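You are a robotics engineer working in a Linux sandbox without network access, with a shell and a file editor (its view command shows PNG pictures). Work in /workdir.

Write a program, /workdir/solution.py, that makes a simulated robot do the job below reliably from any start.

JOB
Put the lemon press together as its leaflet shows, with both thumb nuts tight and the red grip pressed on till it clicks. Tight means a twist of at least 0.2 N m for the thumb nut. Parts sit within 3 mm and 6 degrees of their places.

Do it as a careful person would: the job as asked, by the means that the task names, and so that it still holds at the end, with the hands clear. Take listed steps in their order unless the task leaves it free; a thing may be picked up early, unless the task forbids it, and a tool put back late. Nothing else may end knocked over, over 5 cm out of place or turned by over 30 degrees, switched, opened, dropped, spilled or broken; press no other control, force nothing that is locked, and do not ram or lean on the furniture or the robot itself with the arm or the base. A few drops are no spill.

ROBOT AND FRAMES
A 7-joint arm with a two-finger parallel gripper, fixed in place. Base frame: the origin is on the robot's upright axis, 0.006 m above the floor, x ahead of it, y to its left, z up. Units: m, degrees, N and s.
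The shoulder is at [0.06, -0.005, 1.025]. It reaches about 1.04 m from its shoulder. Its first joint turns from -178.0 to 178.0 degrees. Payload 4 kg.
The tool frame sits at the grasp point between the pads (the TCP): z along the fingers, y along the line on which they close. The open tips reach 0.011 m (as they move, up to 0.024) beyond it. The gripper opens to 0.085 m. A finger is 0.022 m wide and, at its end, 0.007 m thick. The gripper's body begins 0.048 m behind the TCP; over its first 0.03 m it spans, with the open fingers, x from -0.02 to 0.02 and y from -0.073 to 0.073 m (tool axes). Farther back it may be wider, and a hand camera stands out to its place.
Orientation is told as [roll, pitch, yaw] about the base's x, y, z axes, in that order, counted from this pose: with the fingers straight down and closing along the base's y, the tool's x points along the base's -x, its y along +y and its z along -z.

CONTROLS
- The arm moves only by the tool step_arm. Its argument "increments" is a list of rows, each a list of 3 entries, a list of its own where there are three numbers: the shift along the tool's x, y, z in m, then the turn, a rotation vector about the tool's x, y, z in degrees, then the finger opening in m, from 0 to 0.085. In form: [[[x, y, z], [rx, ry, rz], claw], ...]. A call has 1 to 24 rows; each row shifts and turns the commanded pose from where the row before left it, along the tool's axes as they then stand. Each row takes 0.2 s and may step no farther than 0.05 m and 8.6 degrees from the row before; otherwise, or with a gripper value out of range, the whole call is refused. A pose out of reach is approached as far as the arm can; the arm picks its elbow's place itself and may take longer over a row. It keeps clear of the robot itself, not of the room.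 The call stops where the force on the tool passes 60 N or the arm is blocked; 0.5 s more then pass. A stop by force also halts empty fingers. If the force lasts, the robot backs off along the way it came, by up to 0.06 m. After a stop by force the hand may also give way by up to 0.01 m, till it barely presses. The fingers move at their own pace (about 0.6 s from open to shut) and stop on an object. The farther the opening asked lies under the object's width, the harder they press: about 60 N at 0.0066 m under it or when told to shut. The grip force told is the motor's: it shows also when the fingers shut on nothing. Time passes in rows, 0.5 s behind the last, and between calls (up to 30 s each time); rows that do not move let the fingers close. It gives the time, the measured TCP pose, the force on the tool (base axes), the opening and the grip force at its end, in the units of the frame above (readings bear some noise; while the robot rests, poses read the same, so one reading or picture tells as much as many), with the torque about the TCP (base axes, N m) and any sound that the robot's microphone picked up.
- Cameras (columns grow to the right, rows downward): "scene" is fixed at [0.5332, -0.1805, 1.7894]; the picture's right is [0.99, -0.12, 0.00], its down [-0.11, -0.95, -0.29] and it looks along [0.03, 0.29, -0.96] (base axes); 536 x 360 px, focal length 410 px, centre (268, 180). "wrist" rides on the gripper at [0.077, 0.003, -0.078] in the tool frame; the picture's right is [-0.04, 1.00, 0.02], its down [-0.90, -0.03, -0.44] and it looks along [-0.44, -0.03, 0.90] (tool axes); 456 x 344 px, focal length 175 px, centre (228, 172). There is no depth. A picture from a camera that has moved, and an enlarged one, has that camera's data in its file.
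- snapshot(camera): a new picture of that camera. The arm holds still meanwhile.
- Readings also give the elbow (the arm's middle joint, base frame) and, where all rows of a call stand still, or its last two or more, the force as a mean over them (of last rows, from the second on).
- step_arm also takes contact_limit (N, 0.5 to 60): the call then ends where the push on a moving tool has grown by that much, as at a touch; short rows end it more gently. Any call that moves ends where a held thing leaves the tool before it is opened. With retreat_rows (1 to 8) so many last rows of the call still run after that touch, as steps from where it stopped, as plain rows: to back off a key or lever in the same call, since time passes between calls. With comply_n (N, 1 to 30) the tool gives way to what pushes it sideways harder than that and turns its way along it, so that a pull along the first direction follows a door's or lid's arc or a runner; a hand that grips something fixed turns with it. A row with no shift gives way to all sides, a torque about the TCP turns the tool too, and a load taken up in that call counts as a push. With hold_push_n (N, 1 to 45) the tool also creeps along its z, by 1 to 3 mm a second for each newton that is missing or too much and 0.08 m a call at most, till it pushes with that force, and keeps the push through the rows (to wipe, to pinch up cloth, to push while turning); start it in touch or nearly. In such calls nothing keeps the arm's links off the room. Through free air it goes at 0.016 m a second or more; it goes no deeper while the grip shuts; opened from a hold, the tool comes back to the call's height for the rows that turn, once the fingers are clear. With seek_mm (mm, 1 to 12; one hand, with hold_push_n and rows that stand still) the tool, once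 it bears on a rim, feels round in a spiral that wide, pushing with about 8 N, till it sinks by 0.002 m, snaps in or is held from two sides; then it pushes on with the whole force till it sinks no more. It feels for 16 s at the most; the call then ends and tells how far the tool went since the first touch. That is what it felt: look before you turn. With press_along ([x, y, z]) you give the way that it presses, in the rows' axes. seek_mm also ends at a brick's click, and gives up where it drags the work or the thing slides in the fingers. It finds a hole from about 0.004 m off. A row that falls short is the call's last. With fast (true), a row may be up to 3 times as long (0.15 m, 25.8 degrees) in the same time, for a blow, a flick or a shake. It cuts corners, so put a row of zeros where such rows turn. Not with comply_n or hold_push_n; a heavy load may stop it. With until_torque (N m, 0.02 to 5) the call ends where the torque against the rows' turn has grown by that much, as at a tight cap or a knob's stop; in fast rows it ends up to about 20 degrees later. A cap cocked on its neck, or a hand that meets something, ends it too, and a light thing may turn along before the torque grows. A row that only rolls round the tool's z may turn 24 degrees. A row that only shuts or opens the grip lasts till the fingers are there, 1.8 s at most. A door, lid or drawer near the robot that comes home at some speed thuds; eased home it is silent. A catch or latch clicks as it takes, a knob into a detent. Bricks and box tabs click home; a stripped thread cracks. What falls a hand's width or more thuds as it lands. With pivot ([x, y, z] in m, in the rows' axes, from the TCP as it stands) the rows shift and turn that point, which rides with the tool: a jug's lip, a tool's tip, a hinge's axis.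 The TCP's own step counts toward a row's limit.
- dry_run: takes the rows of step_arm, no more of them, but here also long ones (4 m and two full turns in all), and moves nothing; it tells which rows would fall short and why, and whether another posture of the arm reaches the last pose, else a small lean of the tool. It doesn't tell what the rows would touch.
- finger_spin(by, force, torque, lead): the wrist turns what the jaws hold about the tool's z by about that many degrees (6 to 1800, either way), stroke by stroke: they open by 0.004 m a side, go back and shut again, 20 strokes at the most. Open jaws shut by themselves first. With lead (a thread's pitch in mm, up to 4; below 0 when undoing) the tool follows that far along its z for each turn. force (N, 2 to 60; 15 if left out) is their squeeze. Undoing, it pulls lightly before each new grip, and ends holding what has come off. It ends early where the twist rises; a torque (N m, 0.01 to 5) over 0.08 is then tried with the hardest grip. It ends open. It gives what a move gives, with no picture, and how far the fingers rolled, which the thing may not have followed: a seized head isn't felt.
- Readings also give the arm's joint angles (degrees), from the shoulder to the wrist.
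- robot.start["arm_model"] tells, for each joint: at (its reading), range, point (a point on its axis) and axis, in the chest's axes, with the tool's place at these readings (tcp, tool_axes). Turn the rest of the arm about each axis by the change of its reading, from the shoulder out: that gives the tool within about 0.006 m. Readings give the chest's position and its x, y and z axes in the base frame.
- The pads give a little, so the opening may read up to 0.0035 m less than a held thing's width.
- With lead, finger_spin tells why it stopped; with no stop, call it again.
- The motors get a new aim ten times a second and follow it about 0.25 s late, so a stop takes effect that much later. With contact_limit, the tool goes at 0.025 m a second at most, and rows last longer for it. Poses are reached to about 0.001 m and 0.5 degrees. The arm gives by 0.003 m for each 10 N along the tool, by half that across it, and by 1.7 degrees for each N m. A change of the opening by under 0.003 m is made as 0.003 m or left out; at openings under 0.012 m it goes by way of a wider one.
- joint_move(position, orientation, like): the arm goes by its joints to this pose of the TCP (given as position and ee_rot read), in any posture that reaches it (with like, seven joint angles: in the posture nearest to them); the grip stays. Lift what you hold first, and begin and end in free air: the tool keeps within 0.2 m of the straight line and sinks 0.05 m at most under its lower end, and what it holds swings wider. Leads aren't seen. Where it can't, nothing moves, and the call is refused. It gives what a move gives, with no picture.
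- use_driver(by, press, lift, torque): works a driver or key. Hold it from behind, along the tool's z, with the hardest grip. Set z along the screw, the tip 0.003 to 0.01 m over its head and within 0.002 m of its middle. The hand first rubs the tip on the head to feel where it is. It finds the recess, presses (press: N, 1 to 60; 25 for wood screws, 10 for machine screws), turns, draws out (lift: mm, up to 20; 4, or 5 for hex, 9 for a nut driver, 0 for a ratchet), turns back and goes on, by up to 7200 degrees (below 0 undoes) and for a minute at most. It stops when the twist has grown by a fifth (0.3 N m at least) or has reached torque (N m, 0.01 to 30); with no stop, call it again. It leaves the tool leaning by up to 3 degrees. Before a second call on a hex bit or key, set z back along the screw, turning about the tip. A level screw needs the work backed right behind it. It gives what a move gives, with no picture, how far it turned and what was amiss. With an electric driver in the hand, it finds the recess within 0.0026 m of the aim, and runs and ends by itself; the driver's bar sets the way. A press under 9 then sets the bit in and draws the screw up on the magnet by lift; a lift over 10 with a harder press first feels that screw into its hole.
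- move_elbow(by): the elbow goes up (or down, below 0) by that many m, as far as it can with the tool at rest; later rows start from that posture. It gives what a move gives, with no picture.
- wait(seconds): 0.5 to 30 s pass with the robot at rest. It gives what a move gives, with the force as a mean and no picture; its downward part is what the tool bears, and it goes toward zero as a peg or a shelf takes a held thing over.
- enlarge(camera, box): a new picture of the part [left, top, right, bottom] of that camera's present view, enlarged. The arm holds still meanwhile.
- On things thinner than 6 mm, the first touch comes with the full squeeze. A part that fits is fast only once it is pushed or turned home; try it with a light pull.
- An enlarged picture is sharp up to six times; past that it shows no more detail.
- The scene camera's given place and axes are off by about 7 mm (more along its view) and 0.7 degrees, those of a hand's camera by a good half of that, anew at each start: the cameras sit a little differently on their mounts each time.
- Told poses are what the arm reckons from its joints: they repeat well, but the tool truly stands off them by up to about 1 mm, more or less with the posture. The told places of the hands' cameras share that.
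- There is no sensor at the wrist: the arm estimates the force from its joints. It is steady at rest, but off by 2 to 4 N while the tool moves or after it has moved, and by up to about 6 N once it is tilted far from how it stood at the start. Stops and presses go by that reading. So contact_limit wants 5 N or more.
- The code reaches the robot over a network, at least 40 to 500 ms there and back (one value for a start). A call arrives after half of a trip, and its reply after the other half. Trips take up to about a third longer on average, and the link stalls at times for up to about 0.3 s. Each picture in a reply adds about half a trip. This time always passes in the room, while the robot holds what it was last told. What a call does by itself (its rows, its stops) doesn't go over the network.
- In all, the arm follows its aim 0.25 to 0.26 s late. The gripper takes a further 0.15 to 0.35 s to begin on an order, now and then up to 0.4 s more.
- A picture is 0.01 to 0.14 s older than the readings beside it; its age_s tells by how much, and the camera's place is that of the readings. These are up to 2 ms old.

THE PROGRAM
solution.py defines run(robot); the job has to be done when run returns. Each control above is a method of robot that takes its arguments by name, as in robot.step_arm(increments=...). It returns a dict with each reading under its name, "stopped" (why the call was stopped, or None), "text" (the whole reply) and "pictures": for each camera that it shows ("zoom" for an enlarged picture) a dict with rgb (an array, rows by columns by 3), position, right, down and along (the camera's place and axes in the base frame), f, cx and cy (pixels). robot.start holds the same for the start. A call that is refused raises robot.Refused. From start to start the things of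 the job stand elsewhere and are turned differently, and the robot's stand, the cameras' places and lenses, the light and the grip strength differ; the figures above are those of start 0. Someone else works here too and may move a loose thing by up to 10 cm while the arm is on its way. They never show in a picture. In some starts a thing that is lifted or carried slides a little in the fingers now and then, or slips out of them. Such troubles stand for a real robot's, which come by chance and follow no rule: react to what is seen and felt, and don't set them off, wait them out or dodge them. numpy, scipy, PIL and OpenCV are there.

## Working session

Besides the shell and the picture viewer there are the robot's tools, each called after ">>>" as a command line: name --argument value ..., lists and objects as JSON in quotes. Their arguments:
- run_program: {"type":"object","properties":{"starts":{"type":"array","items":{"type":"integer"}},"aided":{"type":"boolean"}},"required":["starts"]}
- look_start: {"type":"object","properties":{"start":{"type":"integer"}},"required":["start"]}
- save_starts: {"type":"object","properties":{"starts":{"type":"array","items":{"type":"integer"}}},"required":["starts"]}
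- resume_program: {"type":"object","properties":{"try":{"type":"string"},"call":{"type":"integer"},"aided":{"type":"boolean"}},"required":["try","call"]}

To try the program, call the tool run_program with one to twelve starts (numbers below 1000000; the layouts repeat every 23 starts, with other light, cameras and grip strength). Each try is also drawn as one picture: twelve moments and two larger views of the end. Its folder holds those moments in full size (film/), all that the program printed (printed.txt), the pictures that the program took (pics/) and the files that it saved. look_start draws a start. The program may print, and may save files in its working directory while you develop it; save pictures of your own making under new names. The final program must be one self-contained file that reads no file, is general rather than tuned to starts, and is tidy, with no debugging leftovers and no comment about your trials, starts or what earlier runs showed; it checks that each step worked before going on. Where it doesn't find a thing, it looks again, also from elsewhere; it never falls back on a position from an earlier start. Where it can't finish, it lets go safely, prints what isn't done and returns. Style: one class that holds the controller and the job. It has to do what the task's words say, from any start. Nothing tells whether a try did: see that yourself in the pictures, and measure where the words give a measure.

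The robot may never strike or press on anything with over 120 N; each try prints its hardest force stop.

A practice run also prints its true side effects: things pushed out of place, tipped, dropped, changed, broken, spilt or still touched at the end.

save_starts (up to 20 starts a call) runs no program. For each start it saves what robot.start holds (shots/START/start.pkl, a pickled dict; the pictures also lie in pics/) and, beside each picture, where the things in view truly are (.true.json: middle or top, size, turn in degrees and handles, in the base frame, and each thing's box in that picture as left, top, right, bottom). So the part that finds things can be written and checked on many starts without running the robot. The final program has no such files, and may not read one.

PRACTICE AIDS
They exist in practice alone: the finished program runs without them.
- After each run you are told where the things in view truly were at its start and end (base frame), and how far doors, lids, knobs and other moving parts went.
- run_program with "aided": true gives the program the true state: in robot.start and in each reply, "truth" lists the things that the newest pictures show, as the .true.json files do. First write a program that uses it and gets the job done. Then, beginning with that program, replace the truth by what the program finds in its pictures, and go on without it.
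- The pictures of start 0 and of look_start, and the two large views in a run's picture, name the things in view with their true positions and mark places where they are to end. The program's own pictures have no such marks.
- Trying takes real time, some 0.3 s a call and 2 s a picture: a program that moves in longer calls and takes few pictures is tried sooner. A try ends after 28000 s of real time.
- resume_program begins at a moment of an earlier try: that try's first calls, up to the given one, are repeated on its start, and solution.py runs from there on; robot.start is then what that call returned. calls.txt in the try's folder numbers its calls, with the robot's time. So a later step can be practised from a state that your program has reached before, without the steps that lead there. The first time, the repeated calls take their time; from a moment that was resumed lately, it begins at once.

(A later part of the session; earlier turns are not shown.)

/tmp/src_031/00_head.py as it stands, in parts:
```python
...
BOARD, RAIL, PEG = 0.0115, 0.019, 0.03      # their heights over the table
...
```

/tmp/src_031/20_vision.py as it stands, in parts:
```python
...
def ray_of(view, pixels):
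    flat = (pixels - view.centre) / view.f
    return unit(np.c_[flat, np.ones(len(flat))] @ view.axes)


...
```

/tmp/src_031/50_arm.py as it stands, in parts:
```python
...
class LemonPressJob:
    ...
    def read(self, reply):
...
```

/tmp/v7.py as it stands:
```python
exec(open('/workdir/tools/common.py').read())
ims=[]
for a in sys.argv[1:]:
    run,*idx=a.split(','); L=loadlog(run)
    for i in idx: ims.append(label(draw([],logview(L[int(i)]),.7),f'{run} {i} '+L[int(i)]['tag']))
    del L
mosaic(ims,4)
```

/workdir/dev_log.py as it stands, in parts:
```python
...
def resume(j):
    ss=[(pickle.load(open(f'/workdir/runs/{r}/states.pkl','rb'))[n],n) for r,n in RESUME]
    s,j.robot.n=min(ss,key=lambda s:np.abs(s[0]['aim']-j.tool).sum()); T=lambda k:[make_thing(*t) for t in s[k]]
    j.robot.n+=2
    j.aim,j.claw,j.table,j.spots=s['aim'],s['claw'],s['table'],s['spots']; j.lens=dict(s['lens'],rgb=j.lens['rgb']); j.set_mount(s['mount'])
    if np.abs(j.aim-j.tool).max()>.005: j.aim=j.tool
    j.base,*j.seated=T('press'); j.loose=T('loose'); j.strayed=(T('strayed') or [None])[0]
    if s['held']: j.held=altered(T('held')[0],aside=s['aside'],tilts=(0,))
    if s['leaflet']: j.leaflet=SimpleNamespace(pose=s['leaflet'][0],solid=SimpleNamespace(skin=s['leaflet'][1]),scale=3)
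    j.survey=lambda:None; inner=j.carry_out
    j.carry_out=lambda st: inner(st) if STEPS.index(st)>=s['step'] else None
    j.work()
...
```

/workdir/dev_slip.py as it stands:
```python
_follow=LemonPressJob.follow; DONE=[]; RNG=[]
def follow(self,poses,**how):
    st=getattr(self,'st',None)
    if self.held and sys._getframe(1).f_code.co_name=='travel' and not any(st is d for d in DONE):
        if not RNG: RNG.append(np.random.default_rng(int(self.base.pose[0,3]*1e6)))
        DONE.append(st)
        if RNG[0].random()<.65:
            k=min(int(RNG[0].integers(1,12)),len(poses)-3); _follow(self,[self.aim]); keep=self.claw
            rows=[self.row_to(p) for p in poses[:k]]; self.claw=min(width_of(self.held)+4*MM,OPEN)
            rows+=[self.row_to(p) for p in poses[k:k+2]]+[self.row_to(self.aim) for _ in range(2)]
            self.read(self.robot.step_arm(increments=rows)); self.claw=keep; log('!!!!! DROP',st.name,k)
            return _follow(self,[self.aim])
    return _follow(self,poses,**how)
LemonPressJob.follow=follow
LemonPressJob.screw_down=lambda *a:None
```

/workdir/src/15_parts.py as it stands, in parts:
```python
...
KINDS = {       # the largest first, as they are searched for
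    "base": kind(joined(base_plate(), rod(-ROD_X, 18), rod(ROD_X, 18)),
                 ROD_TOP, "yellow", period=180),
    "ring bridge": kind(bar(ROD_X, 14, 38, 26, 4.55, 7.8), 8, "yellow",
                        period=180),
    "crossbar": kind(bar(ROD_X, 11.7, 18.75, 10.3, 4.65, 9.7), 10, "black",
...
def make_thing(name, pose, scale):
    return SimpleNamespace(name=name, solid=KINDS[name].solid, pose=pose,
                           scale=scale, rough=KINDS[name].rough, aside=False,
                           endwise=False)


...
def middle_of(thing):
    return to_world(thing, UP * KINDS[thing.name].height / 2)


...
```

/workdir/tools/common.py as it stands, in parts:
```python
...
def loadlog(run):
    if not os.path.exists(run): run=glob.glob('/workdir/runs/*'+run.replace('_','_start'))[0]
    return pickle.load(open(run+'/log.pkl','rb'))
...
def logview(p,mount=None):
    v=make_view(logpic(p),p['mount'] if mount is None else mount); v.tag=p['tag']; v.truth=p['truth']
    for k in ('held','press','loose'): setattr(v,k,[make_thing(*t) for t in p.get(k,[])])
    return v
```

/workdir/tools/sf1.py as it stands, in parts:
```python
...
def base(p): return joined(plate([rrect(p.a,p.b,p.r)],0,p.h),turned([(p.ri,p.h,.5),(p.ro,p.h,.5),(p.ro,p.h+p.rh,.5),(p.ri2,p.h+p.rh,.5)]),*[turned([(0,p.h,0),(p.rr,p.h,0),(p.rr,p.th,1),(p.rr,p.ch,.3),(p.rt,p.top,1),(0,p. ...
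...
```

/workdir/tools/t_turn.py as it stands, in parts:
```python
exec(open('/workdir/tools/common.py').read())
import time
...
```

>>> run_program --starts '[115,116,118,119,121,123,124,125]' --aided true

```text
start 115: the program ran to its end; ended at 3102 s after 2113 calls; force stops 0; side effects: press knob on the floor; picture: runs/034_start115/film.png
truly, at the start (base frame, m): lemon press base middle [0.612, 0.175, 0.827], turned 93.0 degrees; steel beaker middle [0.684, -0.071, 0.77], turned -67.0 degrees; short sleeve middle [0.206, 0.314, 0.763], turned 92.0 degrees; short sleeve middle [0.499, 0.335, 0.763], turned 41.0 degrees; ring bridge middle [0.277, 0.37, 0.757], turned 26.0 degrees; pip strainer middle [0.764, -0.189, 0.757], turned 22.0 degrees; reamer cone middle [0.764, -0.03, 0.763], turned 10.0 degrees; domed plunger middle [0.857, 0.009, 0.803], turned -60.0 degrees; long sleeve middle [0.397, 0.311, 0.785], turned 164.0 degrees; long sleeve middle [0.466, 0.361, 0.785], turned -30.0 degrees; crossbar middle [0.253, 0.448, 0.758], turned -145.0 degrees; guide bush middle [0.909, 0.091, 0.743], turned 138.0 degrees; thumb nut middle [0.486, 0.555, 0.742], turned -22.0 degrees; thumb nut middle [0.489, 0.426, 0.753], turned 97.0 degrees; palm grip middle [0.842, -0.163, 0.759], turned -77.0 degrees; peg board middle [0.354, 0.405, 0.747], turned -55.0 degrees
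truly, at the end (base frame, m): lemon press base middle [0.612, 0.175, 0.827], turned 93.0 degrees; ring bridge middle [0.612, 0.176, 0.814], turned 93.0 degrees; pip strainer middle [0.612, 0.176, 0.823], turned 18.0 degrees; domed plunger middle [0.613, 0.177, 0.88], turned -24.0 degrees; long sleeve middle [0.609, 0.242, 0.858], turned 130.0 degrees; long sleeve middle [0.615, 0.109, 0.858], turned 121.0 degrees; crossbar middle [0.612, 0.176, 0.903], turned -87.0 degrees; guide bush middle [0.613, 0.176, 0.908], turned -50.0 degrees; thumb nut middle [0.609, 0.242, 0.922], turned 31.0 degrees; thumb nut middle [0.615, 0.109, 0.923], turned -101.0 degrees
short sleeve: it slipped out of the fingers
steel beaker: it slipped out of the fingers
ring bridge: it slipped out of the fingers
pip strainer: it slipped out of the fingers
reamer cone: it slipped out of the fingers
domed plunger: it slipped out of the fingers
long sleeve: it is not where it was seen
long sleeve: it slipped out of the fingers
crossbar: it slipped out of the fingers
guide bush: it slipped out of the fingers
guide bush: the fingers did not get round it
thumb nut: it slipped out of the fingers
palm grip: it slipped out of the fingers
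palm grip: the hand can't get at it
palm grip: the hand can't get at it
palm grip: the hand can't get at it
palm grip: the hand can't get at it
palm grip: the hand can't get at it
palm grip: the hand can't get at it
palm grip: the hand can't get at it
palm grip: the hand can't get at it
palm grip: the hand can't get at it
palm grip: the hand can't get at it
palm grip: the hand can't get at it
palm grip: the hand can't get at it
palm grip: the hand can't get at it
palm grip: the hand can't get at it
palm grip: the hand can't get at it
palm grip: the hand can't get at it
Stopped, as the palm grip could not be fitted. Not done: palm grip

start 116: the program ran to its end; ended at 938 s after 653 calls; force stops 0; side effects: none; picture: runs/034_start116/film.png
truly, at the start (base frame, m): lemon press base middle [0.556, 0.307, 0.828], turned -63.0 degrees; steel beaker middle [0.52, 0.018, 0.774], turned 114.0 degrees; short sleeve middle [0.282, 0.342, 0.778], turned -89.0 degrees; short sleeve middle [0.215, 0.633, 0.766], turned 145.0 degrees; ring bridge middle [0.201, 0.39, 0.761], turned -121.0 degrees; pip strainer middle [0.761, 0.013, 0.761], turned 116.0 degrees; reamer cone middle [0.613, 0.067, 0.767], turned 148.0 degrees; domed plunger middle [0.785, 0.169, 0.795], turned 124.0 degrees; long sleeve middle [0.317, 0.354, 0.788], turned 94.0 degrees; long sleeve middle [0.321, 0.406, 0.788], turned -95.0 degrees; crossbar middle [0.112, 0.449, 0.759], turned -120.0 degrees; guide bush middle [0.631, 0.2, 0.759], turned 23.0 degrees; thumb nut middle [0.281, 0.564, 0.757], turned -21.0 degrees; thumb nut middle [0.413, 0.506, 0.748], turned 58.0 degrees; palm grip middle [0.716, -0.119, 0.752], turned -65.0 degrees; peg board middle [0.237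, 0.434, 0.751], turned -41.0 degrees
truly, at the end (base frame, m): lemon press base middle [0.556, 0.308, 0.828], turned -63.0 degrees; steel beaker middle [0.198, 0.176, 0.023], turned 47.0 degrees; short sleeve middle [0.584, 0.251, 0.783], turned 27.0 degrees; short sleeve middle [0.527, 0.365, 0.783], turned -11.0 degrees; ring bridge middle [0.201, 0.39, 0.761], turned -121.0 degrees; pip strainer middle [0.761, 0.013, 0.761], turned 116.0 degrees; reamer cone middle [0.614, 0.067, 0.767], turned 148.0 degrees; domed plunger middle [0.785, 0.169, 0.795], turned 124.0 degrees; long sleeve middle [0.317, 0.354, 0.788], turned 94.0 degrees; long sleeve middle [0.321, 0.406, 0.788], turned -95.0 degrees; crossbar middle [0.112, 0.449, 0.759], turned -120.0 degrees; guide bush middle [0.631, 0.2, 0.759], turned 23.0 degrees; thumb nut middle [0.27, 0.579, 0.762], turned -49.0 degrees; thumb nut middle [0.413, 0.506, 0.748], turned 58.0 degrees; palm grip middle [0.716, -0.119, 0.752], turned -65.0 degrees; peg board middle [0.237, 0.434, 0.751], turned -41.0 degrees
short sleeve: it slipped out of the fingers
steel beaker: it slipped out of the fingers
steel beaker: it is not where it was seen
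steel beaker: it is not where it was seen
steel beaker: the hand can't get at it
steel beaker: the hand can't get at it
steel beaker: the hand can't get at it
steel beaker: the hand can't get at it
steel beaker: the hand can't get at it
steel beaker: the hand can't get at it
steel beaker: the hand can't get at it
steel beaker: the hand can't get at it
steel beaker: the hand can't get at it
steel beaker: the hand can't get at it
steel beaker: the hand can't get at it
steel beaker: the hand can't get at it
steel beaker: the hand can't get at it
steel beaker: the hand can't get at it
Stopped, as the steel beaker could not be fitted. Not done: steel beaker, ring bridge, pip strainer, reamer cone, domed plunger, long sleeve, long sleeve, crossbar, guide bush, thumb nut, thumb nut, palm grip

start 118: the program ran to its end; ended at 3786 s after 3102 calls; force stops 0; side effects: press bush was dropped, not set down; picture: runs/034_start118/film.png
truly, at the start (base frame, m): lemon press base middle [0.484, 0.202, 0.824], turned -112.0 degrees; steel beaker middle [0.637, -0.098, 0.769], turned -170.0 degrees; short sleeve middle [0.526, 0.398, 0.762], turned 60.0 degrees; short sleeve middle [0.432, 0.314, 0.762], turned -139.0 degrees; ring bridge middle [0.251, 0.362, 0.756], turned -151.0 degrees; pip strainer middle [0.699, -0.155, 0.756], turned 67.0 degrees; reamer cone middle [0.752, -0.022, 0.762], turned -49.0 degrees; domed plunger middle [0.829, 0.021, 0.801], turned 159.0 degrees; long sleeve middle [0.338, 0.287, 0.783], turned -68.0 degrees; long sleeve middle [0.36, 0.332, 0.783], turned -66.0 degrees; crossbar middle [0.192, 0.435, 0.757], turned -176.0 degrees; guide bush middle [0.816, 0.082, 0.754], turned 154.0 degrees; thumb nut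 middle [0.393, 0.399, 0.752], turned -168.0 degrees; thumb nut middle [0.36, 0.46, 0.752], turned 127.0 degrees; palm grip middle [0.654, 0.005, 0.758], turned -44.0 degrees; draining board middle [0.72, -0.031, 0.739], turned -37.0 degrees
truly, at the end (base frame, m): lemon press base middle [0.484, 0.202, 0.824], turned -112.0 degrees; ring bridge middle [0.484, 0.202, 0.811], turned -112.0 degrees; pip strainer middle [0.485, 0.202, 0.82], turned 163.0 degrees; domed plunger middle [0.485, 0.202, 0.875], turned -133.0 degrees; long sleeve middle [0.46, 0.142, 0.854], turned -134.0 degrees; long sleeve middle [0.508, 0.262, 0.854], turned -30.0 degrees; crossbar middle [0.484, 0.202, 0.897], turned 68.0 degrees; guide bush middle [0.632, 0.143, 0.745], turned -49.0 degrees; thumb nut middle [0.56, 0.237, 0.746], turned -112.0 degrees; thumb nut middle [0.36, 0.46, 0.752], turned 127.0 degrees; palm grip middle [0.654, 0.005, 0.758], turned -44.0 degrees
short sleeve: it slipped out of the fingers
short sleeve: it slipped out of the fingers
steel beaker: it slipped out of the fingers
ring bridge: it slipped out of the fingers
ring bridge: it is nowhere to be seen
ring bridge: it is nowhere to be seen
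ring bridge: it is nowhere to be seen
ring bridge: it is not where it was seen
pip strainer: it slipped out of the fingers
reamer cone: it slipped out of the fingers
long sleeve: it is not where it was seen
long sleeve: it slipped out of the fingers
crossbar: it slipped out of the fingers
guide bush: it slipped out of the fingers
guide bush: it is nowhere to be seen
guide bush: it is nowhere to be seen
guide bush: it is nowhere to be seen
guide bush: it is nowhere to be seen
guide bush: it is nowhere to be seen
guide bush: it is nowhere to be seen
guide bush: it is nowhere to be seen
guide bush: it is nowhere to be seen
guide bush: it is nowhere to be seen
guide bush: it is nowhere to be seen
guide bush: it is nowhere to be seen
guide bush: it is nowhere to be seen
guide bush: it is nowhere to be seen
guide bush: it is not where it was seen
guide bush: it is nowhere to be seen
guide bush: it is nowhere to be seen
Stopped, as the guide bush could not be fitted. Not done: guide bush, thumb nut, thumb nut, palm grip

start 119: the program ran to its end; ended at 3318 s after 2100 calls; force stops 0; side effects: none; picture: runs/034_start119/film.png
truly, at the start (base frame, m): lemon press base middle [0.5, 0.227, 0.828], turned 50.0 degrees; steel beaker middle [0.58, -0.007, 0.773], turned -72.0 degrees; short sleeve middle [0.356, 0.387, 0.764], turned 80.0 degrees; short sleeve middle [0.382, 0.448, 0.776], turned -22.0 degrees; ring bridge middle [0.19, 0.48, 0.758], turned -136.0 degrees; pip strainer middle [0.676, -0.108, 0.759], turned 30.0 degrees; reamer cone middle [0.784, -0.06, 0.759], turned -46.0 degrees; domed plunger middle [0.799, 0.133, 0.805], turned -117.0 degrees; long sleeve middle [0.321, 0.403, 0.787], turned 178.0 degrees; long sleeve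 middle [0.288, 0.388, 0.787], turned 83.0 degrees; crossbar middle [0.165, 0.546, 0.759], turned 42.0 degrees; guide bush middle [0.373, 0.502, 0.757], turned 90.0 degrees; thumb nut middle [0.326, 0.626, 0.755], turned -121.0 degrees; thumb nut middle [0.759, 0.179, 0.755], turned 135.0 degrees; palm grip middle [0.708, 0.058, 0.762], turned 18.0 degrees; draining board middle [0.681, 0.045, 0.741], turned -47.0 degrees
truly, at the end (base frame, m): lemon press base middle [0.5, 0.227, 0.828], turned 50.0 degrees; steel beaker middle [0.501, 0.227, 0.778], turned -103.0 degrees; short sleeve middle [0.458, 0.175, 0.782], turned 10.0 degrees; short sleeve middle [0.542, 0.277, 0.782], turned 120.0 degrees; ring bridge middle [0.501, 0.227, 0.815], turned -130.0 degrees; pip strainer middle [0.501, 0.227, 0.824], turned -100.0 degrees; reamer cone middle [0.501, 0.227, 0.841], turned 120.0 degrees; domed plunger middle [0.761, 0.201, 0.762], turned -4.0 degrees; long sleeve middle [0.385, 0.348, 0.742], turned -84.0 degrees; long sleeve middle [0.436, 0.311, 0.742], turned 109.0 degrees; crossbar middle [0.165, 0.546, 0.759], turned 43.0 degrees; guide bush middle [0.374, 0.502, 0.757], turned 90.0 degrees; thumb nut middle [0.326, 0.626, 0.755], turned -121.0 degrees; thumb nut middle [0.898, 0.116, 0.743], turned 30.0 degrees; palm grip middle [0.672, 0.098, 0.764], turned 14.0 degrees; peg board middle [0.26, 0.496, 0.749], turned -56.0 degrees
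short sleeve: it slipped out of the fingers
short sleeve: it slipped out of the fingers
steel beaker: it slipped out of the fingers
ring bridge: it slipped out of the fingers
pip strainer: it slipped out of the fingers
reamer cone: it slipped out of the fingers
reamer cone: it slipped out of the fingers
domed plunger: it slipped out of the fingers
domed plunger: the fingers did not get round it
domed plunger: it slipped out of the fingers
domed plunger: it is nowhere to be seen
domed plunger: it is nowhere to be seen
domed plunger: it is nowhere to be seen
domed plunger: it is nowhere to be seen
domed plunger: it is nowhere to be seen
domed plunger: it is nowhere to be seen
domed plunger: the arm was stopped on its way
domed plunger: it is nowhere to be seen
domed plunger: it is nowhere to be seen
domed plunger: it is nowhere to be seen
domed plunger: it is nowhere to be seen
domed plunger: the hand can't get at it
domed plunger: the arm was stopped on its way
domed plunger: it is nowhere to be seen
Stopped, as the domed plunger could not be fitted. Not done: domed plunger, long sleeve, long sleeve, crossbar, guide bush, thumb nut, thumb nut, palm grip

start 121: the program ran to its end; ended at 683 s after 507 calls; force stops 0; side effects: none; picture: runs/034_start121/film.png
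truly, at the start (base frame, m): lemon press base middle [0.659, 0.137, 0.833], turned -170.0 degrees; steel beaker middle [0.664, -0.17, 0.776], turned -175.0 degrees; short sleeve middle [0.402, 0.49, 0.769], turned 69.0 degrees; short sleeve middle [0.461, 0.244, 0.781], turned 23.0 degrees; ring bridge middle [0.359, 0.287, 0.763], turned 41.0 degrees; pip strainer middle [0.75, -0.297, 0.763], turned 134.0 degrees; reamer cone middle [0.753, -0.096, 0.769], turned -88.0 degrees; domed plunger middle [0.951, -0.05, 0.799], turned 129.0 degrees; long sleeve middle [0.415, 0.197, 0.792], turned 112.0 degrees; long sleeve middle [0.502, 0.294, 0.792], turned -79.0 degrees; crossbar middle [0.304, 0.367, 0.764], turned -164.0 degrees; guide bush middle [0.889, 0.002, 0.749], turned -5.0 degrees; thumb nut middle [0.47, 0.412, 0.759], turned -81.0 degrees; thumb nut middle [0.558, 0.462, 0.747], turned 42.0 degrees; palm grip middle [0.801, -0.127, 0.766], turned -34.0 degrees; peg board middle [0.399, 0.32, 0.753], turned -57.0 degrees
truly, at the end (base frame, m): lemon press base middle [0.659, 0.137, 0.833], turned -170.0 degrees; steel beaker middle [0.659, 0.138, 0.783], turned -165.0 degrees; short sleeve middle [0.724, 0.15, 0.787], turned -117.0 degrees; short sleeve middle [0.594, 0.125, 0.787], turned 138.0 degrees; ring bridge middle [0.502, 0.183, 0.743], turned 23.0 degrees; pip strainer middle [0.75, -0.297, 0.763], turned 134.0 degrees; reamer cone middle [0.753, -0.096, 0.769], turned -88.0 degrees; domed plunger middle [0.951, -0.05, 0.799], turned 129.0 degrees; long sleeve middle [0.417, 0.192, 0.792], turned 110.0 degrees; long sleeve middle [0.506, 0.287, 0.792], turned -81.0 degrees; crossbar middle [0.31, 0.365, 0.764], turned -165.0 degrees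; guide bush middle [0.889, 0.002, 0.749], turned -5.0 degrees; thumb nut middle [0.48, 0.406, 0.759], turned -83.0 degrees; thumb nut middle [0.558, 0.462, 0.747], turned 42.0 degrees; palm grip middle [0.801, -0.127, 0.766], turned -34.0 degrees; peg board middle [0.404, 0.315, 0.753], turned -59.0 degrees
short sleeve: it slipped out of the fingers
short sleeve: it is not where it was seen
ring bridge: it slipped out of the fingers
ring bridge: the fingers did not get round it
ring bridge: the fingers did not get round it
ring bridge: the fingers did not get round it
ring bridge: the fingers did not get round it
ring bridge: the fingers did not get round it
ring bridge: the fingers did not get round it
ring bridge: the fingers did not get round it
ring bridge: the fingers did not get round it
ring bridge: the fingers did not get round it
ring bridge: the fingers did not get round it
ring bridge: the fingers did not get round it
ring bridge: the fingers did not get round it
ring bridge: the fingers did not get round it
ring bridge: the fingers did not get round it
ring bridge: the fingers did not get round it
ring bridge: the fingers did not get round it
Stopped, as the ring bridge could not be fitted. Not done: ring bridge, pip strainer, reamer cone, domed plunger, long sleeve, long sleeve, crossbar, guide bush, thumb nut, thumb nut, palm grip

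start 123: the program ran to its end; ended at 3078 s after 2157 calls; force stops 0; side effects: press plunger on the floor; picture: runs/034_start123/film.png
truly, at the start (base frame, m): lemon press base middle [0.546, 0.296, 0.84], turned 34.0 degrees; steel beaker middle [0.635, 0.004, 0.784], turned -51.0 degrees; short sleeve middle [0.246, 0.256, 0.776], turned -40.0 degrees; short sleeve middle [0.204, 0.303, 0.787], turned 143.0 degrees; ring bridge middle [0.236, 0.435, 0.77], turned -149.0 degrees; pip strainer middle [0.687, -0.168, 0.77], turned 154.0 degrees; reamer cone middle [0.666, 0.064, 0.777], turned -150.0 degrees; domed plunger middle [0.842, 0.035, 0.817], turned -51.0 degrees; long sleeve middle [0.309, 0.362, 0.798], turned 24.0 degrees; long sleeve middle [0.368, 0.369, 0.798], turned 0.0 degrees; crossbar middle [0.168, 0.49, 0.771], turned -159.0 degrees; guide bush middle [0.762, 0.161, 0.756], turned 22.0 degrees; thumb nut middle [0.471, 0.521, 0.754], turned -40.0 degrees; thumb nut middle [0.44, 0.575, 0.754], turned 99.0 degrees; palm grip middle [0.747, -0.099, 0.773], turned 112.0 degrees; peg board middle [0.289, 0.441, 0.76], turned -60.0 degrees
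truly, at the end (base frame, m): lemon press base middle [0.546, 0.296, 0.84], turned 34.0 degrees; steel beaker middle [0.546, 0.297, 0.789], turned 28.0 degrees; short sleeve middle [0.491, 0.259, 0.793], turned 177.0 degrees; ring bridge middle [0.546, 0.296, 0.826], turned -146.0 degrees; pip strainer middle [0.545, 0.296, 0.836], turned 141.0 degrees; reamer cone middle [0.545, 0.296, 0.853], turned -40.0 degrees; domed plunger middle [0.349, 0.082, 0.027], turned -110.0 degrees; long sleeve middle [0.309, 0.362, 0.798], turned 24.0 degrees; long sleeve middle [0.354, 0.42, 0.765], turned -155.0 degrees; crossbar middle [0.168, 0.49, 0.771], turned -159.0 degrees; guide bush middle [0.762, 0.161, 0.756], turned 22.0 degrees; thumb nut middle [0.471, 0.521, 0.754], turned -40.0 degrees; thumb nut middle [0.44, 0.575, 0.754], turned 99.0 degrees; palm grip middle [0.747, -0.099, 0.773], turned 112.0 degrees
ring bridge: it slipped out of the fingers
reamer cone: it slipped out of the fingers
domed plunger: it slipped out of the fingers
domed plunger: it is nowhere to be seen
domed plunger: it is nowhere to be seen
domed plunger: it is nowhere to be seen
domed plunger: it is nowhere to be seen
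domed plunger: it is nowhere to be seen
domed plunger: it is nowhere to be seen
domed plunger: it is nowhere to be seen
domed plunger: it is not where it was seen
domed plunger: it is not where it was seen
domed plunger: it is not where it was seen
domed plunger: it is nowhere to be seen
domed plunger: it is nowhere to be seen
domed plunger: the arm was stopped on its way
domed plunger: it is nowhere to be seen
domed plunger: the arm was stopped on its way
domed plunger: the arm was stopped on its way
Stopped, as the domed plunger could not be fitted. Not done: domed plunger, long sleeve, long sleeve, crossbar, guide bush, thumb nut, thumb nut, palm grip

start 124: the program ran to its end; ended at 2069 s after 1429 calls; force stops 0; side effects: none; picture: runs/034_start124/film.png
truly, at the start (base frame, m): lemon press base middle [0.588, -0.118, 0.821], turned -87.0 degrees; steel beaker middle [0.385, -0.414, 0.768], turned 54.0 degrees; short sleeve middle [0.498, -0.022, 0.76], turned 39.0 degrees; short sleeve middle [0.536, 0.05, 0.771], turned -70.0 degrees; ring bridge middle [0.412, 0.129, 0.755], turned -1.0 degrees; pip strainer middle [0.6, -0.626, 0.755], turned 0.0 degrees; reamer cone middle [0.513, -0.576, 0.761], turned -162.0 degrees; domed plunger middle [0.661, -0.523, 0.799], turned 86.0 degrees; long sleeve middle [0.353, 0.058, 0.782], turned 30.0 degrees; long sleeve middle [0.471, 0.051, 0.782], turned 144.0 degrees; crossbar middle [0.399, 0.199, 0.756], turned -162.0 degrees; guide bush middle [0.597, -0.383, 0.753], turned 118.0 degrees; thumb nut middle [0.65, 0.144, 0.74], turned 124.0 degrees; thumb nut middle [0.658, 0.074, 0.74], turned -12.0 degrees; palm grip middle [0.38, -0.567, 0.758], turned -25.0 degrees;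 peg board middle [0.463, 0.117, 0.746], turned -84.0 degrees
truly, at the end (base frame, m): lemon press base middle [0.588, -0.118, 0.821], turned -87.0 degrees; steel beaker middle [0.588, -0.117, 0.773], turned 72.0 degrees; short sleeve middle [0.585, -0.055, 0.777], turned 84.0 degrees; short sleeve middle [0.592, -0.181, 0.777], turned 38.0 degrees; ring bridge middle [0.589, -0.118, 0.808], turned -87.0 degrees; pip strainer middle [0.588, -0.117, 0.818], turned 79.0 degrees; domed plunger middle [0.588, -0.117, 0.871], turned 83.0 degrees; long sleeve middle [0.592, -0.18, 0.85], turned -115.0 degrees; long sleeve middle [0.585, -0.055, 0.85], turned -109.0 degrees; crossbar middle [0.588, -0.118, 0.892], turned -87.0 degrees; guide bush middle [0.588, -0.117, 0.897], turned -167.0 degrees; thumb nut middle [0.592, -0.181, 0.91], turned 38.0 degrees; thumb nut middle [0.585, -0.055, 0.91], turned 93.0 degrees; palm grip middle [0.588, -0.117, 0.931], turned 4.0 degrees
short sleeve: it slipped out of the fingers
short sleeve: it slipped out of the fingers
reamer cone: it slipped out of the fingers
reamer cone: the hand can't get at it
domed plunger: it slipped out of the fingers
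domed plunger: the fingers did not get round it
domed plunger: it sits askew in the fingers
long sleeve: it slipped out of the fingers
long sleeve: the fingers did not get round it
crossbar: it slipped out of the fingers
guide bush: it is not where it was seen
guide bush: it slipped out of the fingers
thumb nut: it slipped out of the fingers
The lemon press is assembled.

start 125: the program ran to its end; ended at 1068 s after 762 calls; force stops 0; side effects: none; picture: runs/034_start125/film.png
truly, at the start (base frame, m): lemon press base middle [0.544, -0.207, 0.839], turned -71.0 degrees; steel beaker middle [0.328, -0.524, 0.785], turned 136.0 degrees; short sleeve middle [0.421, 0.047, 0.787], turned -63.0 degrees; short sleeve middle [0.456, 0.018, 0.787], turned 49.0 degrees; ring bridge middle [0.415, 0.142, 0.77], turned -7.0 degrees; pip strainer middle [0.345, -0.634, 0.771], turned 98.0 degrees; reamer cone middle [0.443, -0.582, 0.778], turned 14.0 degrees; domed plunger middle [0.559, -0.513, 0.817], turned -46.0 degrees; long sleeve middle [0.407, 0.001, 0.798], turned -150.0 degrees; long sleeve middle [0.507, 0.019, 0.798], turned -90.0 degrees; crossbar middle [0.435, 0.219, 0.771], turned -14.0 degrees; guide bush middle [0.594, 0.022, 0.768], turned -65.0 degrees; thumb nut middle [0.61, 0.17, 0.766], turned 29.0 degrees; thumb nut middle [0.581, -0.439, 0.767], turned -176.0 degrees; palm grip middle [0.479, -0.438, 0.774], turned -90.0 degrees; peg board middle [0.475, 0.103, 0.76], turned -102.0 degrees
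truly, at the end (base frame, m): lemon press base middle [0.544, -0.206, 0.839], turned -71.0 degrees; steel beaker middle [0.545, -0.206, 0.789], turned -88.0 degrees; short sleeve middle [0.565, -0.268, 0.793], turned 62.0 degrees; short sleeve middle [0.522, -0.144, 0.793], turned 71.0 degrees; ring bridge middle [0.544, -0.206, 0.826], turned -71.0 degrees; pip strainer middle [0.544, -0.205, 0.835], turned 179.0 degrees; reamer cone middle [0.543, -0.204, 0.852], turned -11.0 degrees; domed plunger middle [0.691, -0.32, 0.767], turned 23.0 degrees; long sleeve middle [0.407, 0.001, 0.798], turned -150.0 degrees; long sleeve middle [0.507, 0.019, 0.798], turned -90.0 degrees; crossbar middle [0.436, 0.218, 0.771], turned -14.0 degrees; guide bush middle [0.595, 0.021, 0.768], turned -65.0 degrees; thumb nut middle [0.61, 0.17, 0.766], turned 29.0 degrees; thumb nut middle [0.355, -0.306, 0.755], turned -150.0 degrees; palm grip middle [0.479, -0.438, 0.774], turned -90.0 degrees
short sleeve: it slipped out of the fingers
steel beaker: it slipped out of the fingers
domed plunger: it slipped out of the fingers
domed plunger: it slipped out of the fingers
domed plunger: the fingers did not get round it
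domed plunger: it is not where it was seen
domed plunger: the hand can't get at it
domed plunger: the hand can't get at it
domed plunger: the hand can't get at it
domed plunger: the hand can't get at it
domed plunger: the hand can't get at it
domed plunger: the hand can't get at it
domed plunger: the hand can't get at it
domed plunger: the hand can't get at it
domed plunger: the hand can't get at it
domed plunger: the hand can't get at it
domed plunger: the hand can't get at it
Stopped, as the domed plunger could not be fitted. Not done: domed plunger, long sleeve, long sleeve, crossbar, guide bush, thumb nut, thumb nut, palm grip
```

```bash
cd /workdir; sh(){ echo "--- $1"; grep -v 'travel<look\|travel<sweep\|sight_held\|sight_loose\|lift<\|settle<' runs/034_start$1/log.txt | grep -B2 -A$3 "DROP $2" | cut -c1-150; }; sh 115 palm 7; sh 116 steel 22; sh 123 domed 7
```

```text
--- 115
#1356 t2110 travel<sight_seat n1 [ 837.3 -161.   813.1] e[ 0.1 -0.  -0.5] 0.1 F[ 0  1 -1] o40.9 g56 
#1357 t2113 travel<sight_seat n12 [752.2 -29.  907.2] e[-0.3 -0.1 -0.4] 0.4 F[ 0  1 -1] o44.7 g0 [-7 51 -4 55 -4 62 33] {'heard': 'thud'}
!!!!! DROP palm grip 8
#1358 t2114 travel<sight_seat n1 [752.2 -29.1 907. ] e[-0.3 -0.2 -0.6] 0.3 F[0 1 0] o33.9 g0 {'heard': 'thud, thud'}
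!!!!! palm grip RuntimeError('it slipped out of the fingers')
#1359 t2116 rise<carry_out n6 [ 751.6  -29.1 1013.2] e[-0.9 -0.2 -0.7] 0.2 F[1 2 0] o33.9 g0 
  finds palm grip p539 least 0.15 cpu 149
  finds palm grip p575 least 0.15 cpu 154 lean 45 merit 0.26 vs truth [1144.6 1042.7  742.8] tilt 47
  finds palm grip p581 least 0.4 cpu 156
  finds palm grip p581 least 0.3 cpu 162 lean 70 merit 0.45 vs truth [1122.6 1039.2  762.7] tilt 47
--- 116
#225 t347 travel<sight_seat n1 [519.8  17.4 846.3] e[ 0.1  0.2 -0. ] 0.2 F[ 1 -1 -3] o50.8 g41 
#226 t349 travel<sight_seat n8 [527.3  99.3 910.6] e[ 0.3 -0.5  0.1] 0.3 F[ 2  0 -3] o54.3 g0 [ 9 30 -5 92  3 58 20] 
!!!!! DROP steel beaker 4
#227 t350 travel<sight_seat n1 [527.2  99.5 910.4] e[ 0.2 -0.3 -0.1] 0.3 F[ 0  1 -2] o46.4 g0 {'heard': 'thud, thud'}
!!!!! steel beaker RuntimeError('it slipped out of the fingers')
#228 t352 rise<carry_out n6 [ 527.2   99.8 1019.8] e[0.2 0.  0.8] 0.3 F[ 2  1 -1] o46.4 g0 
  finds steel beaker p108 least 0.15 cpu 56
  finds steel beaker p114 least 0.4 cpu 59
  finds steel beaker p114 least 0.3 cpu 66 lean 90 merit 0.32 vs truth [537.3 185.8 750.2] tilt 87
  plan steel beaker cost 19.192 pitch 80 open 0.066 aside True  lean 89.814 r 0.763
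#253 t392 travel<inspect n24 [742.6 357.1 875.1] e[ 0.  -0.6 -0.2] 0.2 F[-1  1  0] o66.4 g0 
#254 t393 travel<inspect n1 [742.6 357.1 875.6] e[ 0.  -0.6  0.3] 0.2 F[-1  1  0] o66.4 g0 
#256 t395 travel<inspect n5 [719.1 318.1 854.6] e[-0.2  0.1  0. ] 0.2 F[ 0 -1 -2] o66.4 g0 
!!!!! steel beaker RuntimeError('it is not where it was seen')
#258 t398 rise<carry_out n9 [ 710.   314.5 1018.8] e[-0.5 -0.4 -0.2] 0.2 F[1 0 2] o66.4 g0 
  finds steel beaker p122 least 0.15 cpu 69
  finds steel beaker p128 least 0.4 cpu 71
  finds steel beaker p128 least 0.3 cpu 79 lean 94 merit 0.32 vs truth [550.2 196.4 752.2] tilt 87
  plan steel beaker cost 33.832 pitch 100 open 0.066 aside True  lean 93.747 r 0.777
#283 t435 travel<inspect n12 [761.7 374.7 883.4] e[-0.1  0.1 -0.2] 0.2 F[ 1  1 -1] o66.4 g0 
#285 t437 travel<inspect n5 [733.4 329.8 855.8] e[-0.2 -0.1  0.4] 0.1 F[ 2  0 -1] o66.4 g0 
  plan steel beaker cost 38.803 pitch 110 open 0.066 aside True  lean 102.012 r 0.77
#287 t440 travel<take n8 [763.7 363.4 841.2] e[-0.  -0.1 -1.1] 0.2 F[ 0  2 -1] o66.4 g0 
!!!!! steel beaker RuntimeError('it is not where it was seen')
#289 t443 rise<carry_out n9 [ 728.3  345.7 1020. ] e[0.7 0.  1.1] 0.2 F[ 0  1 -1] o66.4 g0 
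--- 123
#477 t627 travel<sight_seat n1 [837.8  34.6 893.8] e[ 0.   0.3 -0.3] 0.2 F[ 2  0 -2] o11.6 g31 
#478 t630 travel<sight_seat n12 [ 577.2  187.3 1035.2] e[ 0.2 -0.1 -0.3] 0.2 F[1 0 0] o15.6 g0 [20 20 -1 87  4 53 -8] {'heard': 'thud'}
!!!!! DROP domed plunger 8
#479 t631 travel<sight_seat n1 [ 577.2  187.3 1035.2] e[ 0.2 -0.1 -0.3] 0.2 F[1 0 0] o5.6 g0 {'heard': 'thud'}
!!!!! domed plunger RuntimeError('it slipped out of the fingers')
#480 t632 rise<carry_out n1 [ 577.2  187.3 1035.2] e[ 0.2 -0.1 -0.3] 0.2 F[1 0 0] o5.6 g0 
  finds domed plunger p211 least 0.15 cpu 73
  finds domed plunger p217 least 0.4 cpu 76
  finds domed plunger p217 least 0.3 cpu 89
  finds domed plunger p223 least 0.4 cpu 92
```

```bash
cd /workdir && sh(){ echo "--- $1"; grep  'finds\|plan\|!!!!' runs/034_start$1/log.txt | grep -A$3 "DROP $2" | cut -c1-130; }; sh 118 guide 9; sh 118 ring 6; sh 119 domed 16; sh 121 ring 6;  sh 125 domed 22
```

```text
--- 118
!!!!! DROP guide bush 4
!!!!! guide bush RuntimeError('it slipped out of the fingers')
  finds guide bush p662 least 0.15 cpu 276
  finds guide bush p668 least 0.4 cpu 278
  finds guide bush p668 least 0.3 cpu 285
  finds guide bush p674 least 0.4 cpu 287
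  finds guide bush p674 least 0.3 cpu 293
  finds guide bush p680 least 0.4 cpu 295
  finds guide bush p680 least 0.3 cpu 302
  finds guide bush p686 least 0.4 cpu 304
--- 118
!!!!! DROP ring bridge 3
!!!!! ring bridge RuntimeError('it slipped out of the fingers')
  finds ring bridge p156 least 0.15 cpu 56
  finds ring bridge p162 least 0.4 cpu 57
  finds ring bridge p162 least 0.3 cpu 63
  finds ring bridge p168 least 0.4 cpu 64
  finds ring bridge p168 least 0.3 cpu 70
--- 119
!!!!! DROP domed plunger 2
!!!!! domed plunger RuntimeError('it slipped out of the fingers')
  finds domed plunger p271 least 0.15 cpu 76
  finds domed plunger p277 least 0.4 cpu 79 lean 114 merit 0.63 vs truth [ 0.  -0.  -0.3] tilt 114
  plan domed plunger cost 43.717 pitch 130 open 0.028 aside True  lean 113.989 r 0.659
  plan domed plunger cost 43.517 pitch 130 open 0.028 aside True  lean 114.307 r 0.659
!!!!! domed plunger RuntimeError('the fingers did not get round it')
  plan domed plunger cost 105.622 pitch 0 open 0.059 aside True ENDWISE lean 114.307 r 0.659
  plan domed plunger cost 104.451 pitch 0 open 0.059 aside True ENDWISE lean 113.937 r 0.66
!!!!! domed plunger RuntimeError('it slipped out of the fingers')
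  finds domed plunger p290 least 0.15 cpu 81
  finds domed plunger p296 least 0.4 cpu 84
  finds domed plunger p296 least 0.3 cpu 94
  finds domed plunger p302 least 0.4 cpu 97
  finds domed plunger p302 least 0.3 cpu 112
  finds domed plunger p308 least 0.4 cpu 115
  finds domed plunger p308 least 0.3 cpu 127
--- 121
!!!!! DROP ring bridge 7
!!!!! ring bridge RuntimeError('it slipped out of the fingers')
  finds ring bridge p131 least 0.15 cpu 45 lean 0 merit 0.66 vs truth [0.1 0.4 0.5] tilt 0
  finds ring bridge p137 least 0.4 cpu 47 lean 0 merit 0.79 vs truth [0.  0.3 0.3] tilt 0
  plan ring bridge cost 8.025 pitch 0 open 0.085 aside False  lean 0.0 r 0.48
  plan ring bridge cost 7.605 pitch 0 open 0.085 aside False  lean 0.0 r 0.48
!!!!! ring bridge RuntimeError('the fingers did not get round it')
--- 125
!!!!! DROP domed plunger 11
!!!!! domed plunger RuntimeError('it slipped out of the fingers')
  finds domed plunger p177 least 0.15 cpu 55
  finds domed plunger p183 least 0.4 cpu 58
  finds domed plunger p183 least 0.3 cpu 69 lean 108 merit 0.39 vs truth [0.4 0.6 0.1] tilt 108
  plan domed plunger cost 89.352 pitch 0 open 0.058 aside True ENDWISE lean 108.314 r 0.734
  plan domed plunger cost 88.973 pitch 0 open 0.058 aside True ENDWISE lean 108.206 r 0.734
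!!!!! domed plunger RuntimeError('it slipped out of the fingers')
  finds domed plunger p193 least 0.15 cpu 71
  finds domed plunger p199 least 0.4 cpu 74
  finds domed plunger p199 least 0.3 cpu 84 lean 108 merit 0.39 vs truth [-0.1  0.1  0.2] tilt 108
  plan domed plunger cost 98.162 pitch 0 open 0.058 aside True ENDWISE lean 108.486 r 0.714
  plan domed plunger cost 98.149 pitch 0 open 0.058 aside True ENDWISE lean 108.554 r 0.714
!!!!! domed plunger RuntimeError('the fingers did not get round it')
  plan domed plunger cost 109.941 pitch 0 open 0.058 aside True ENDWISE lean 108.554 r 0.714
!!!!! domed plunger RuntimeError('it is not where it was seen')
  finds domed plunger p211 least 0.15 cpu 86
  finds domed plunger p217 least 0.4 cpu 89
  finds domed plunger p217 least 0.3 cpu 100 lean 108 merit 0.38 vs truth [1.2 0.5 0.6] tilt 108
  plan thumb nut cost 2.537 pitch 0 open 0.044 aside True  lean 0.0 r 0.678
  plan thumb nut cost 2.397 pitch 0 open 0.044 aside True  lean 0.0 r 0.678
!!!!! domed plunger RuntimeError("the hand can't get at it")
  finds domed plunger p228 least 0.15 cpu 103
```

```bash
cd /workdir && python3 /tmp/v7.py 034_118,657,660,152,156 034_119,274,281,283,288 034_121,131,135,140 034_125,181,186,187,197,209; grep -A8 'ENDWISE' runs/034_start119/log.txt | sed -n 7,20p | cut -c1-150;  grep -B7 -m3 'slipped' runs/034_start125/log.txt | tail -0; grep -A16 -m1 'ENDWISE' runs/034_start125/log.txt | tail -9 | cut -c1-150
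```

```text
#679 t981 settle<take n1 [702.8 208.4 863.1] e[0.  0.2 0.1] 0.2 F[0 0 1] o58.8 g0 
#680 t985 descend<take n16 [703.  208.1 799.4] e[ 0.2 -0.1 -0. ] 0.2 F[0 1 2] o58.8 g0 
  sight_loose.fit domed plunger p284 d=[0.3 0.1 0. ] r=[0. 0. 0.] lean 114 sup 0.54 weak 0.29 ev 83 vs truth [ 0.5  0.1 -0.5] tilt 114
#682 t987 set_claw<take n1 [702.9 208.  799.5] e[ 0.1 -0.2  0.1] 0.2 F[0 1 2] o42.8 g27 
#683 t988 lift<take n2 [702.6 208.8 811.1] e[-0.2  0.6 -0.4] 0.1 F[1 0 0] o42.8 g27 
#684 t990 lift<take n3 [703.  207.6 839.4] e[ 0.1 -0.6  0. ] 0.1 F[0 1 0] o33.6 g0 {'stopped': 'stopped in row 3: the held thing left the tool; the co
  sight_loose.fit domed plunger p187 d=[ 0.2 -0.  -0. ] r=[0. 0. 0.] lean 108 sup 0.49 weak 0.21 ev 75 vs truth [0.5 0.5 0.5] tilt 108
#420 t565 set_claw<take n1 [ 675.9 -341.9  809.2] e[ 0.6 -1.   3.4] 0.7 F[ 0 -2  3] o41.2 g64 
#421 t566 lift<take n2 [ 674.9 -340.6  818.7] e[-0.4  0.3  0.9] 0.4 F[ 2 -2  2] o38.4 g30 
#422 t567 lift<take n3 [ 675.2 -341.1  846.2] e[-0.1 -0.2  0.5] 0.4 F[ 0 -1 -1] o44.4 g0 {'stopped': 'stopped in row 3: the held thing left the tool; 
!!!!! domed plunger RuntimeError('it slipped out of the fingers')
#423 t570 rise<carry_out n10 [ 675.4 -340.7 1026.6] e[ 0.2  0.4 -0.3] 0.0 F[ 1 -3  0] o35.6 g0 
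#424 t572 travel<look_round n8 [ 514.1 -447.5 1036.1] e[ 0.2 -0.6  0.2] 0.4 F[ 1 -1  0] o35.6 g0 
#426 t574 travel<look_round n3 [ 541.1 -423.6 1036. ] e[-0.1 -0.1  0.1] 0.4 F[ 0 -3 -1] o35.6 g0 
#428 t575 travel<look_round n4 [ 594.7 -368.7 1036. ] e[-0.1  0.3  0.2] 0.4 F[-1 -2  1] o35.6 g0 
```

View /workdir/pics/m.png

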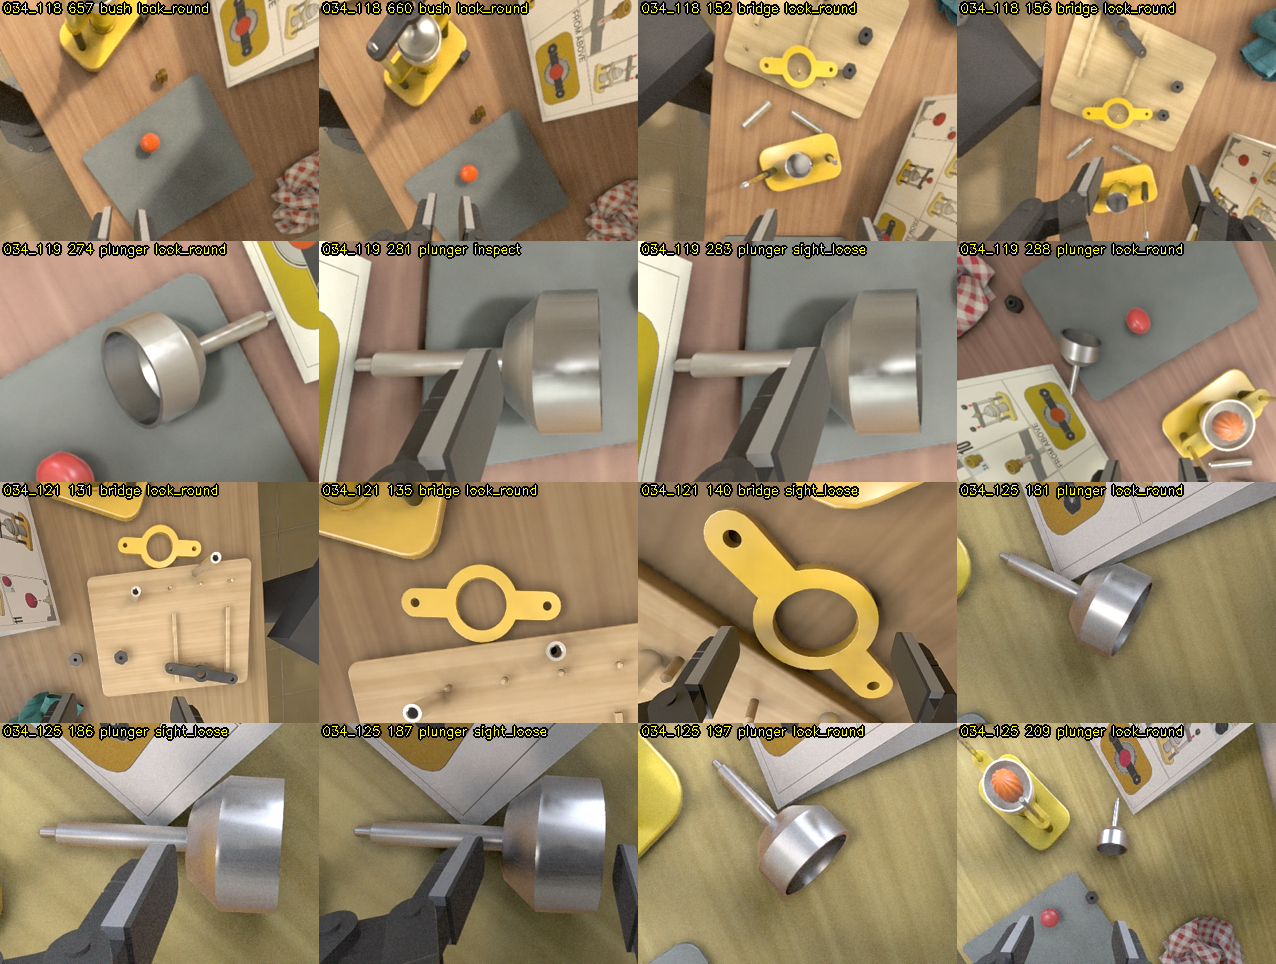

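```bash
cd /workdir
cat > tools/mk_coarse.py <<'EOF'
exec(open('/workdir/tools/common.py').read())
os.makedirs('/workdir/coarse',exist_ok=True)
for d in sys.argv[1:]:
    L=loadlog(d); f0=min(p['f'] for p in L)
    first=next(i for i,p in enumerate(L) if p['press']); mount=L[first]['mount']; base=make_thing(*L[first]['press'][0])
    tiles=[p for p in L[:first] if p['tag']=='sweep' and p['f']>1.7*f0]
    S=pickle.load(open(d+'/states.pkl','rb')); leaf=S[min(S)]['leaflet'] if S else None
    idx=[i for i,p in enumerate(L) if p['tag'].endswith('look_round') and abs(p['f']/f0-1.5)<.1]; cases=[]; i=0
    while i+5<len(idx):
        if idx[i+5]-idx[i]!=5: i+=1; continue
        P=L[idx[i]:idx[i]+6]; k=idx[i]; i+=6; q=P[-1]; known=[make_thing(*t) for t in q['press']+q['loose']]
        V=[logview(p) for p in P]; tb=base.pose[2,3]; c=[]
        for v in V:
            r=ray_of(v,np.array([v.rgb.shape[1::-1]])/2)[0]; c.append(v.eye+r*(tb+RAIL-v.eye[2])/r[2])
        spot=np.median(c,0)
        for name in KINDS:
            if name=='base' or sum(t.name==name for t in known)>=KINDS[name].count: continue
            t=max(q['truth'][name],key=lambda t:min([np.linalg.norm(middle_of(o)-t['centre']) for o in known if o.name==name]+[1]))
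            if t['centre'][2]<.5 or any(x['name']==name and np.linalg.norm(np.subtract(x['centre'],t['centre']))<.01 for x in cases): continue
            cases.append(dict(k=k,name=name,centre=t['centre'],tilt=t['tilt'],pics=P,spot=spot))
    pickle.dump(dict(tiles=tiles,mount=mount,base=L[first]['press'][0],leaf=leaf,cases=cases),open('/workdir/coarse/'+d.split('/')[-1].replace('start','')+'.pkl','wb')); print(d[5:],len(cases),end='; '); del L
EOF
python3 tools/mk_coarse.py runs/034_* runs/031_start{92,98,101} runs/029_start{69,70,72,76}
```

```text
034_start115 17; 034_start116 1; 034_start118 11; 034_start119 8; 034_start121 3; 034_start123 4; 034_start124 16; 034_start125 4; 031_start92 1; 031_start98 1; 031_start101 5; 029_start69 10; 029_start70 10; 029_start72 10; 029_start76 11; 
```

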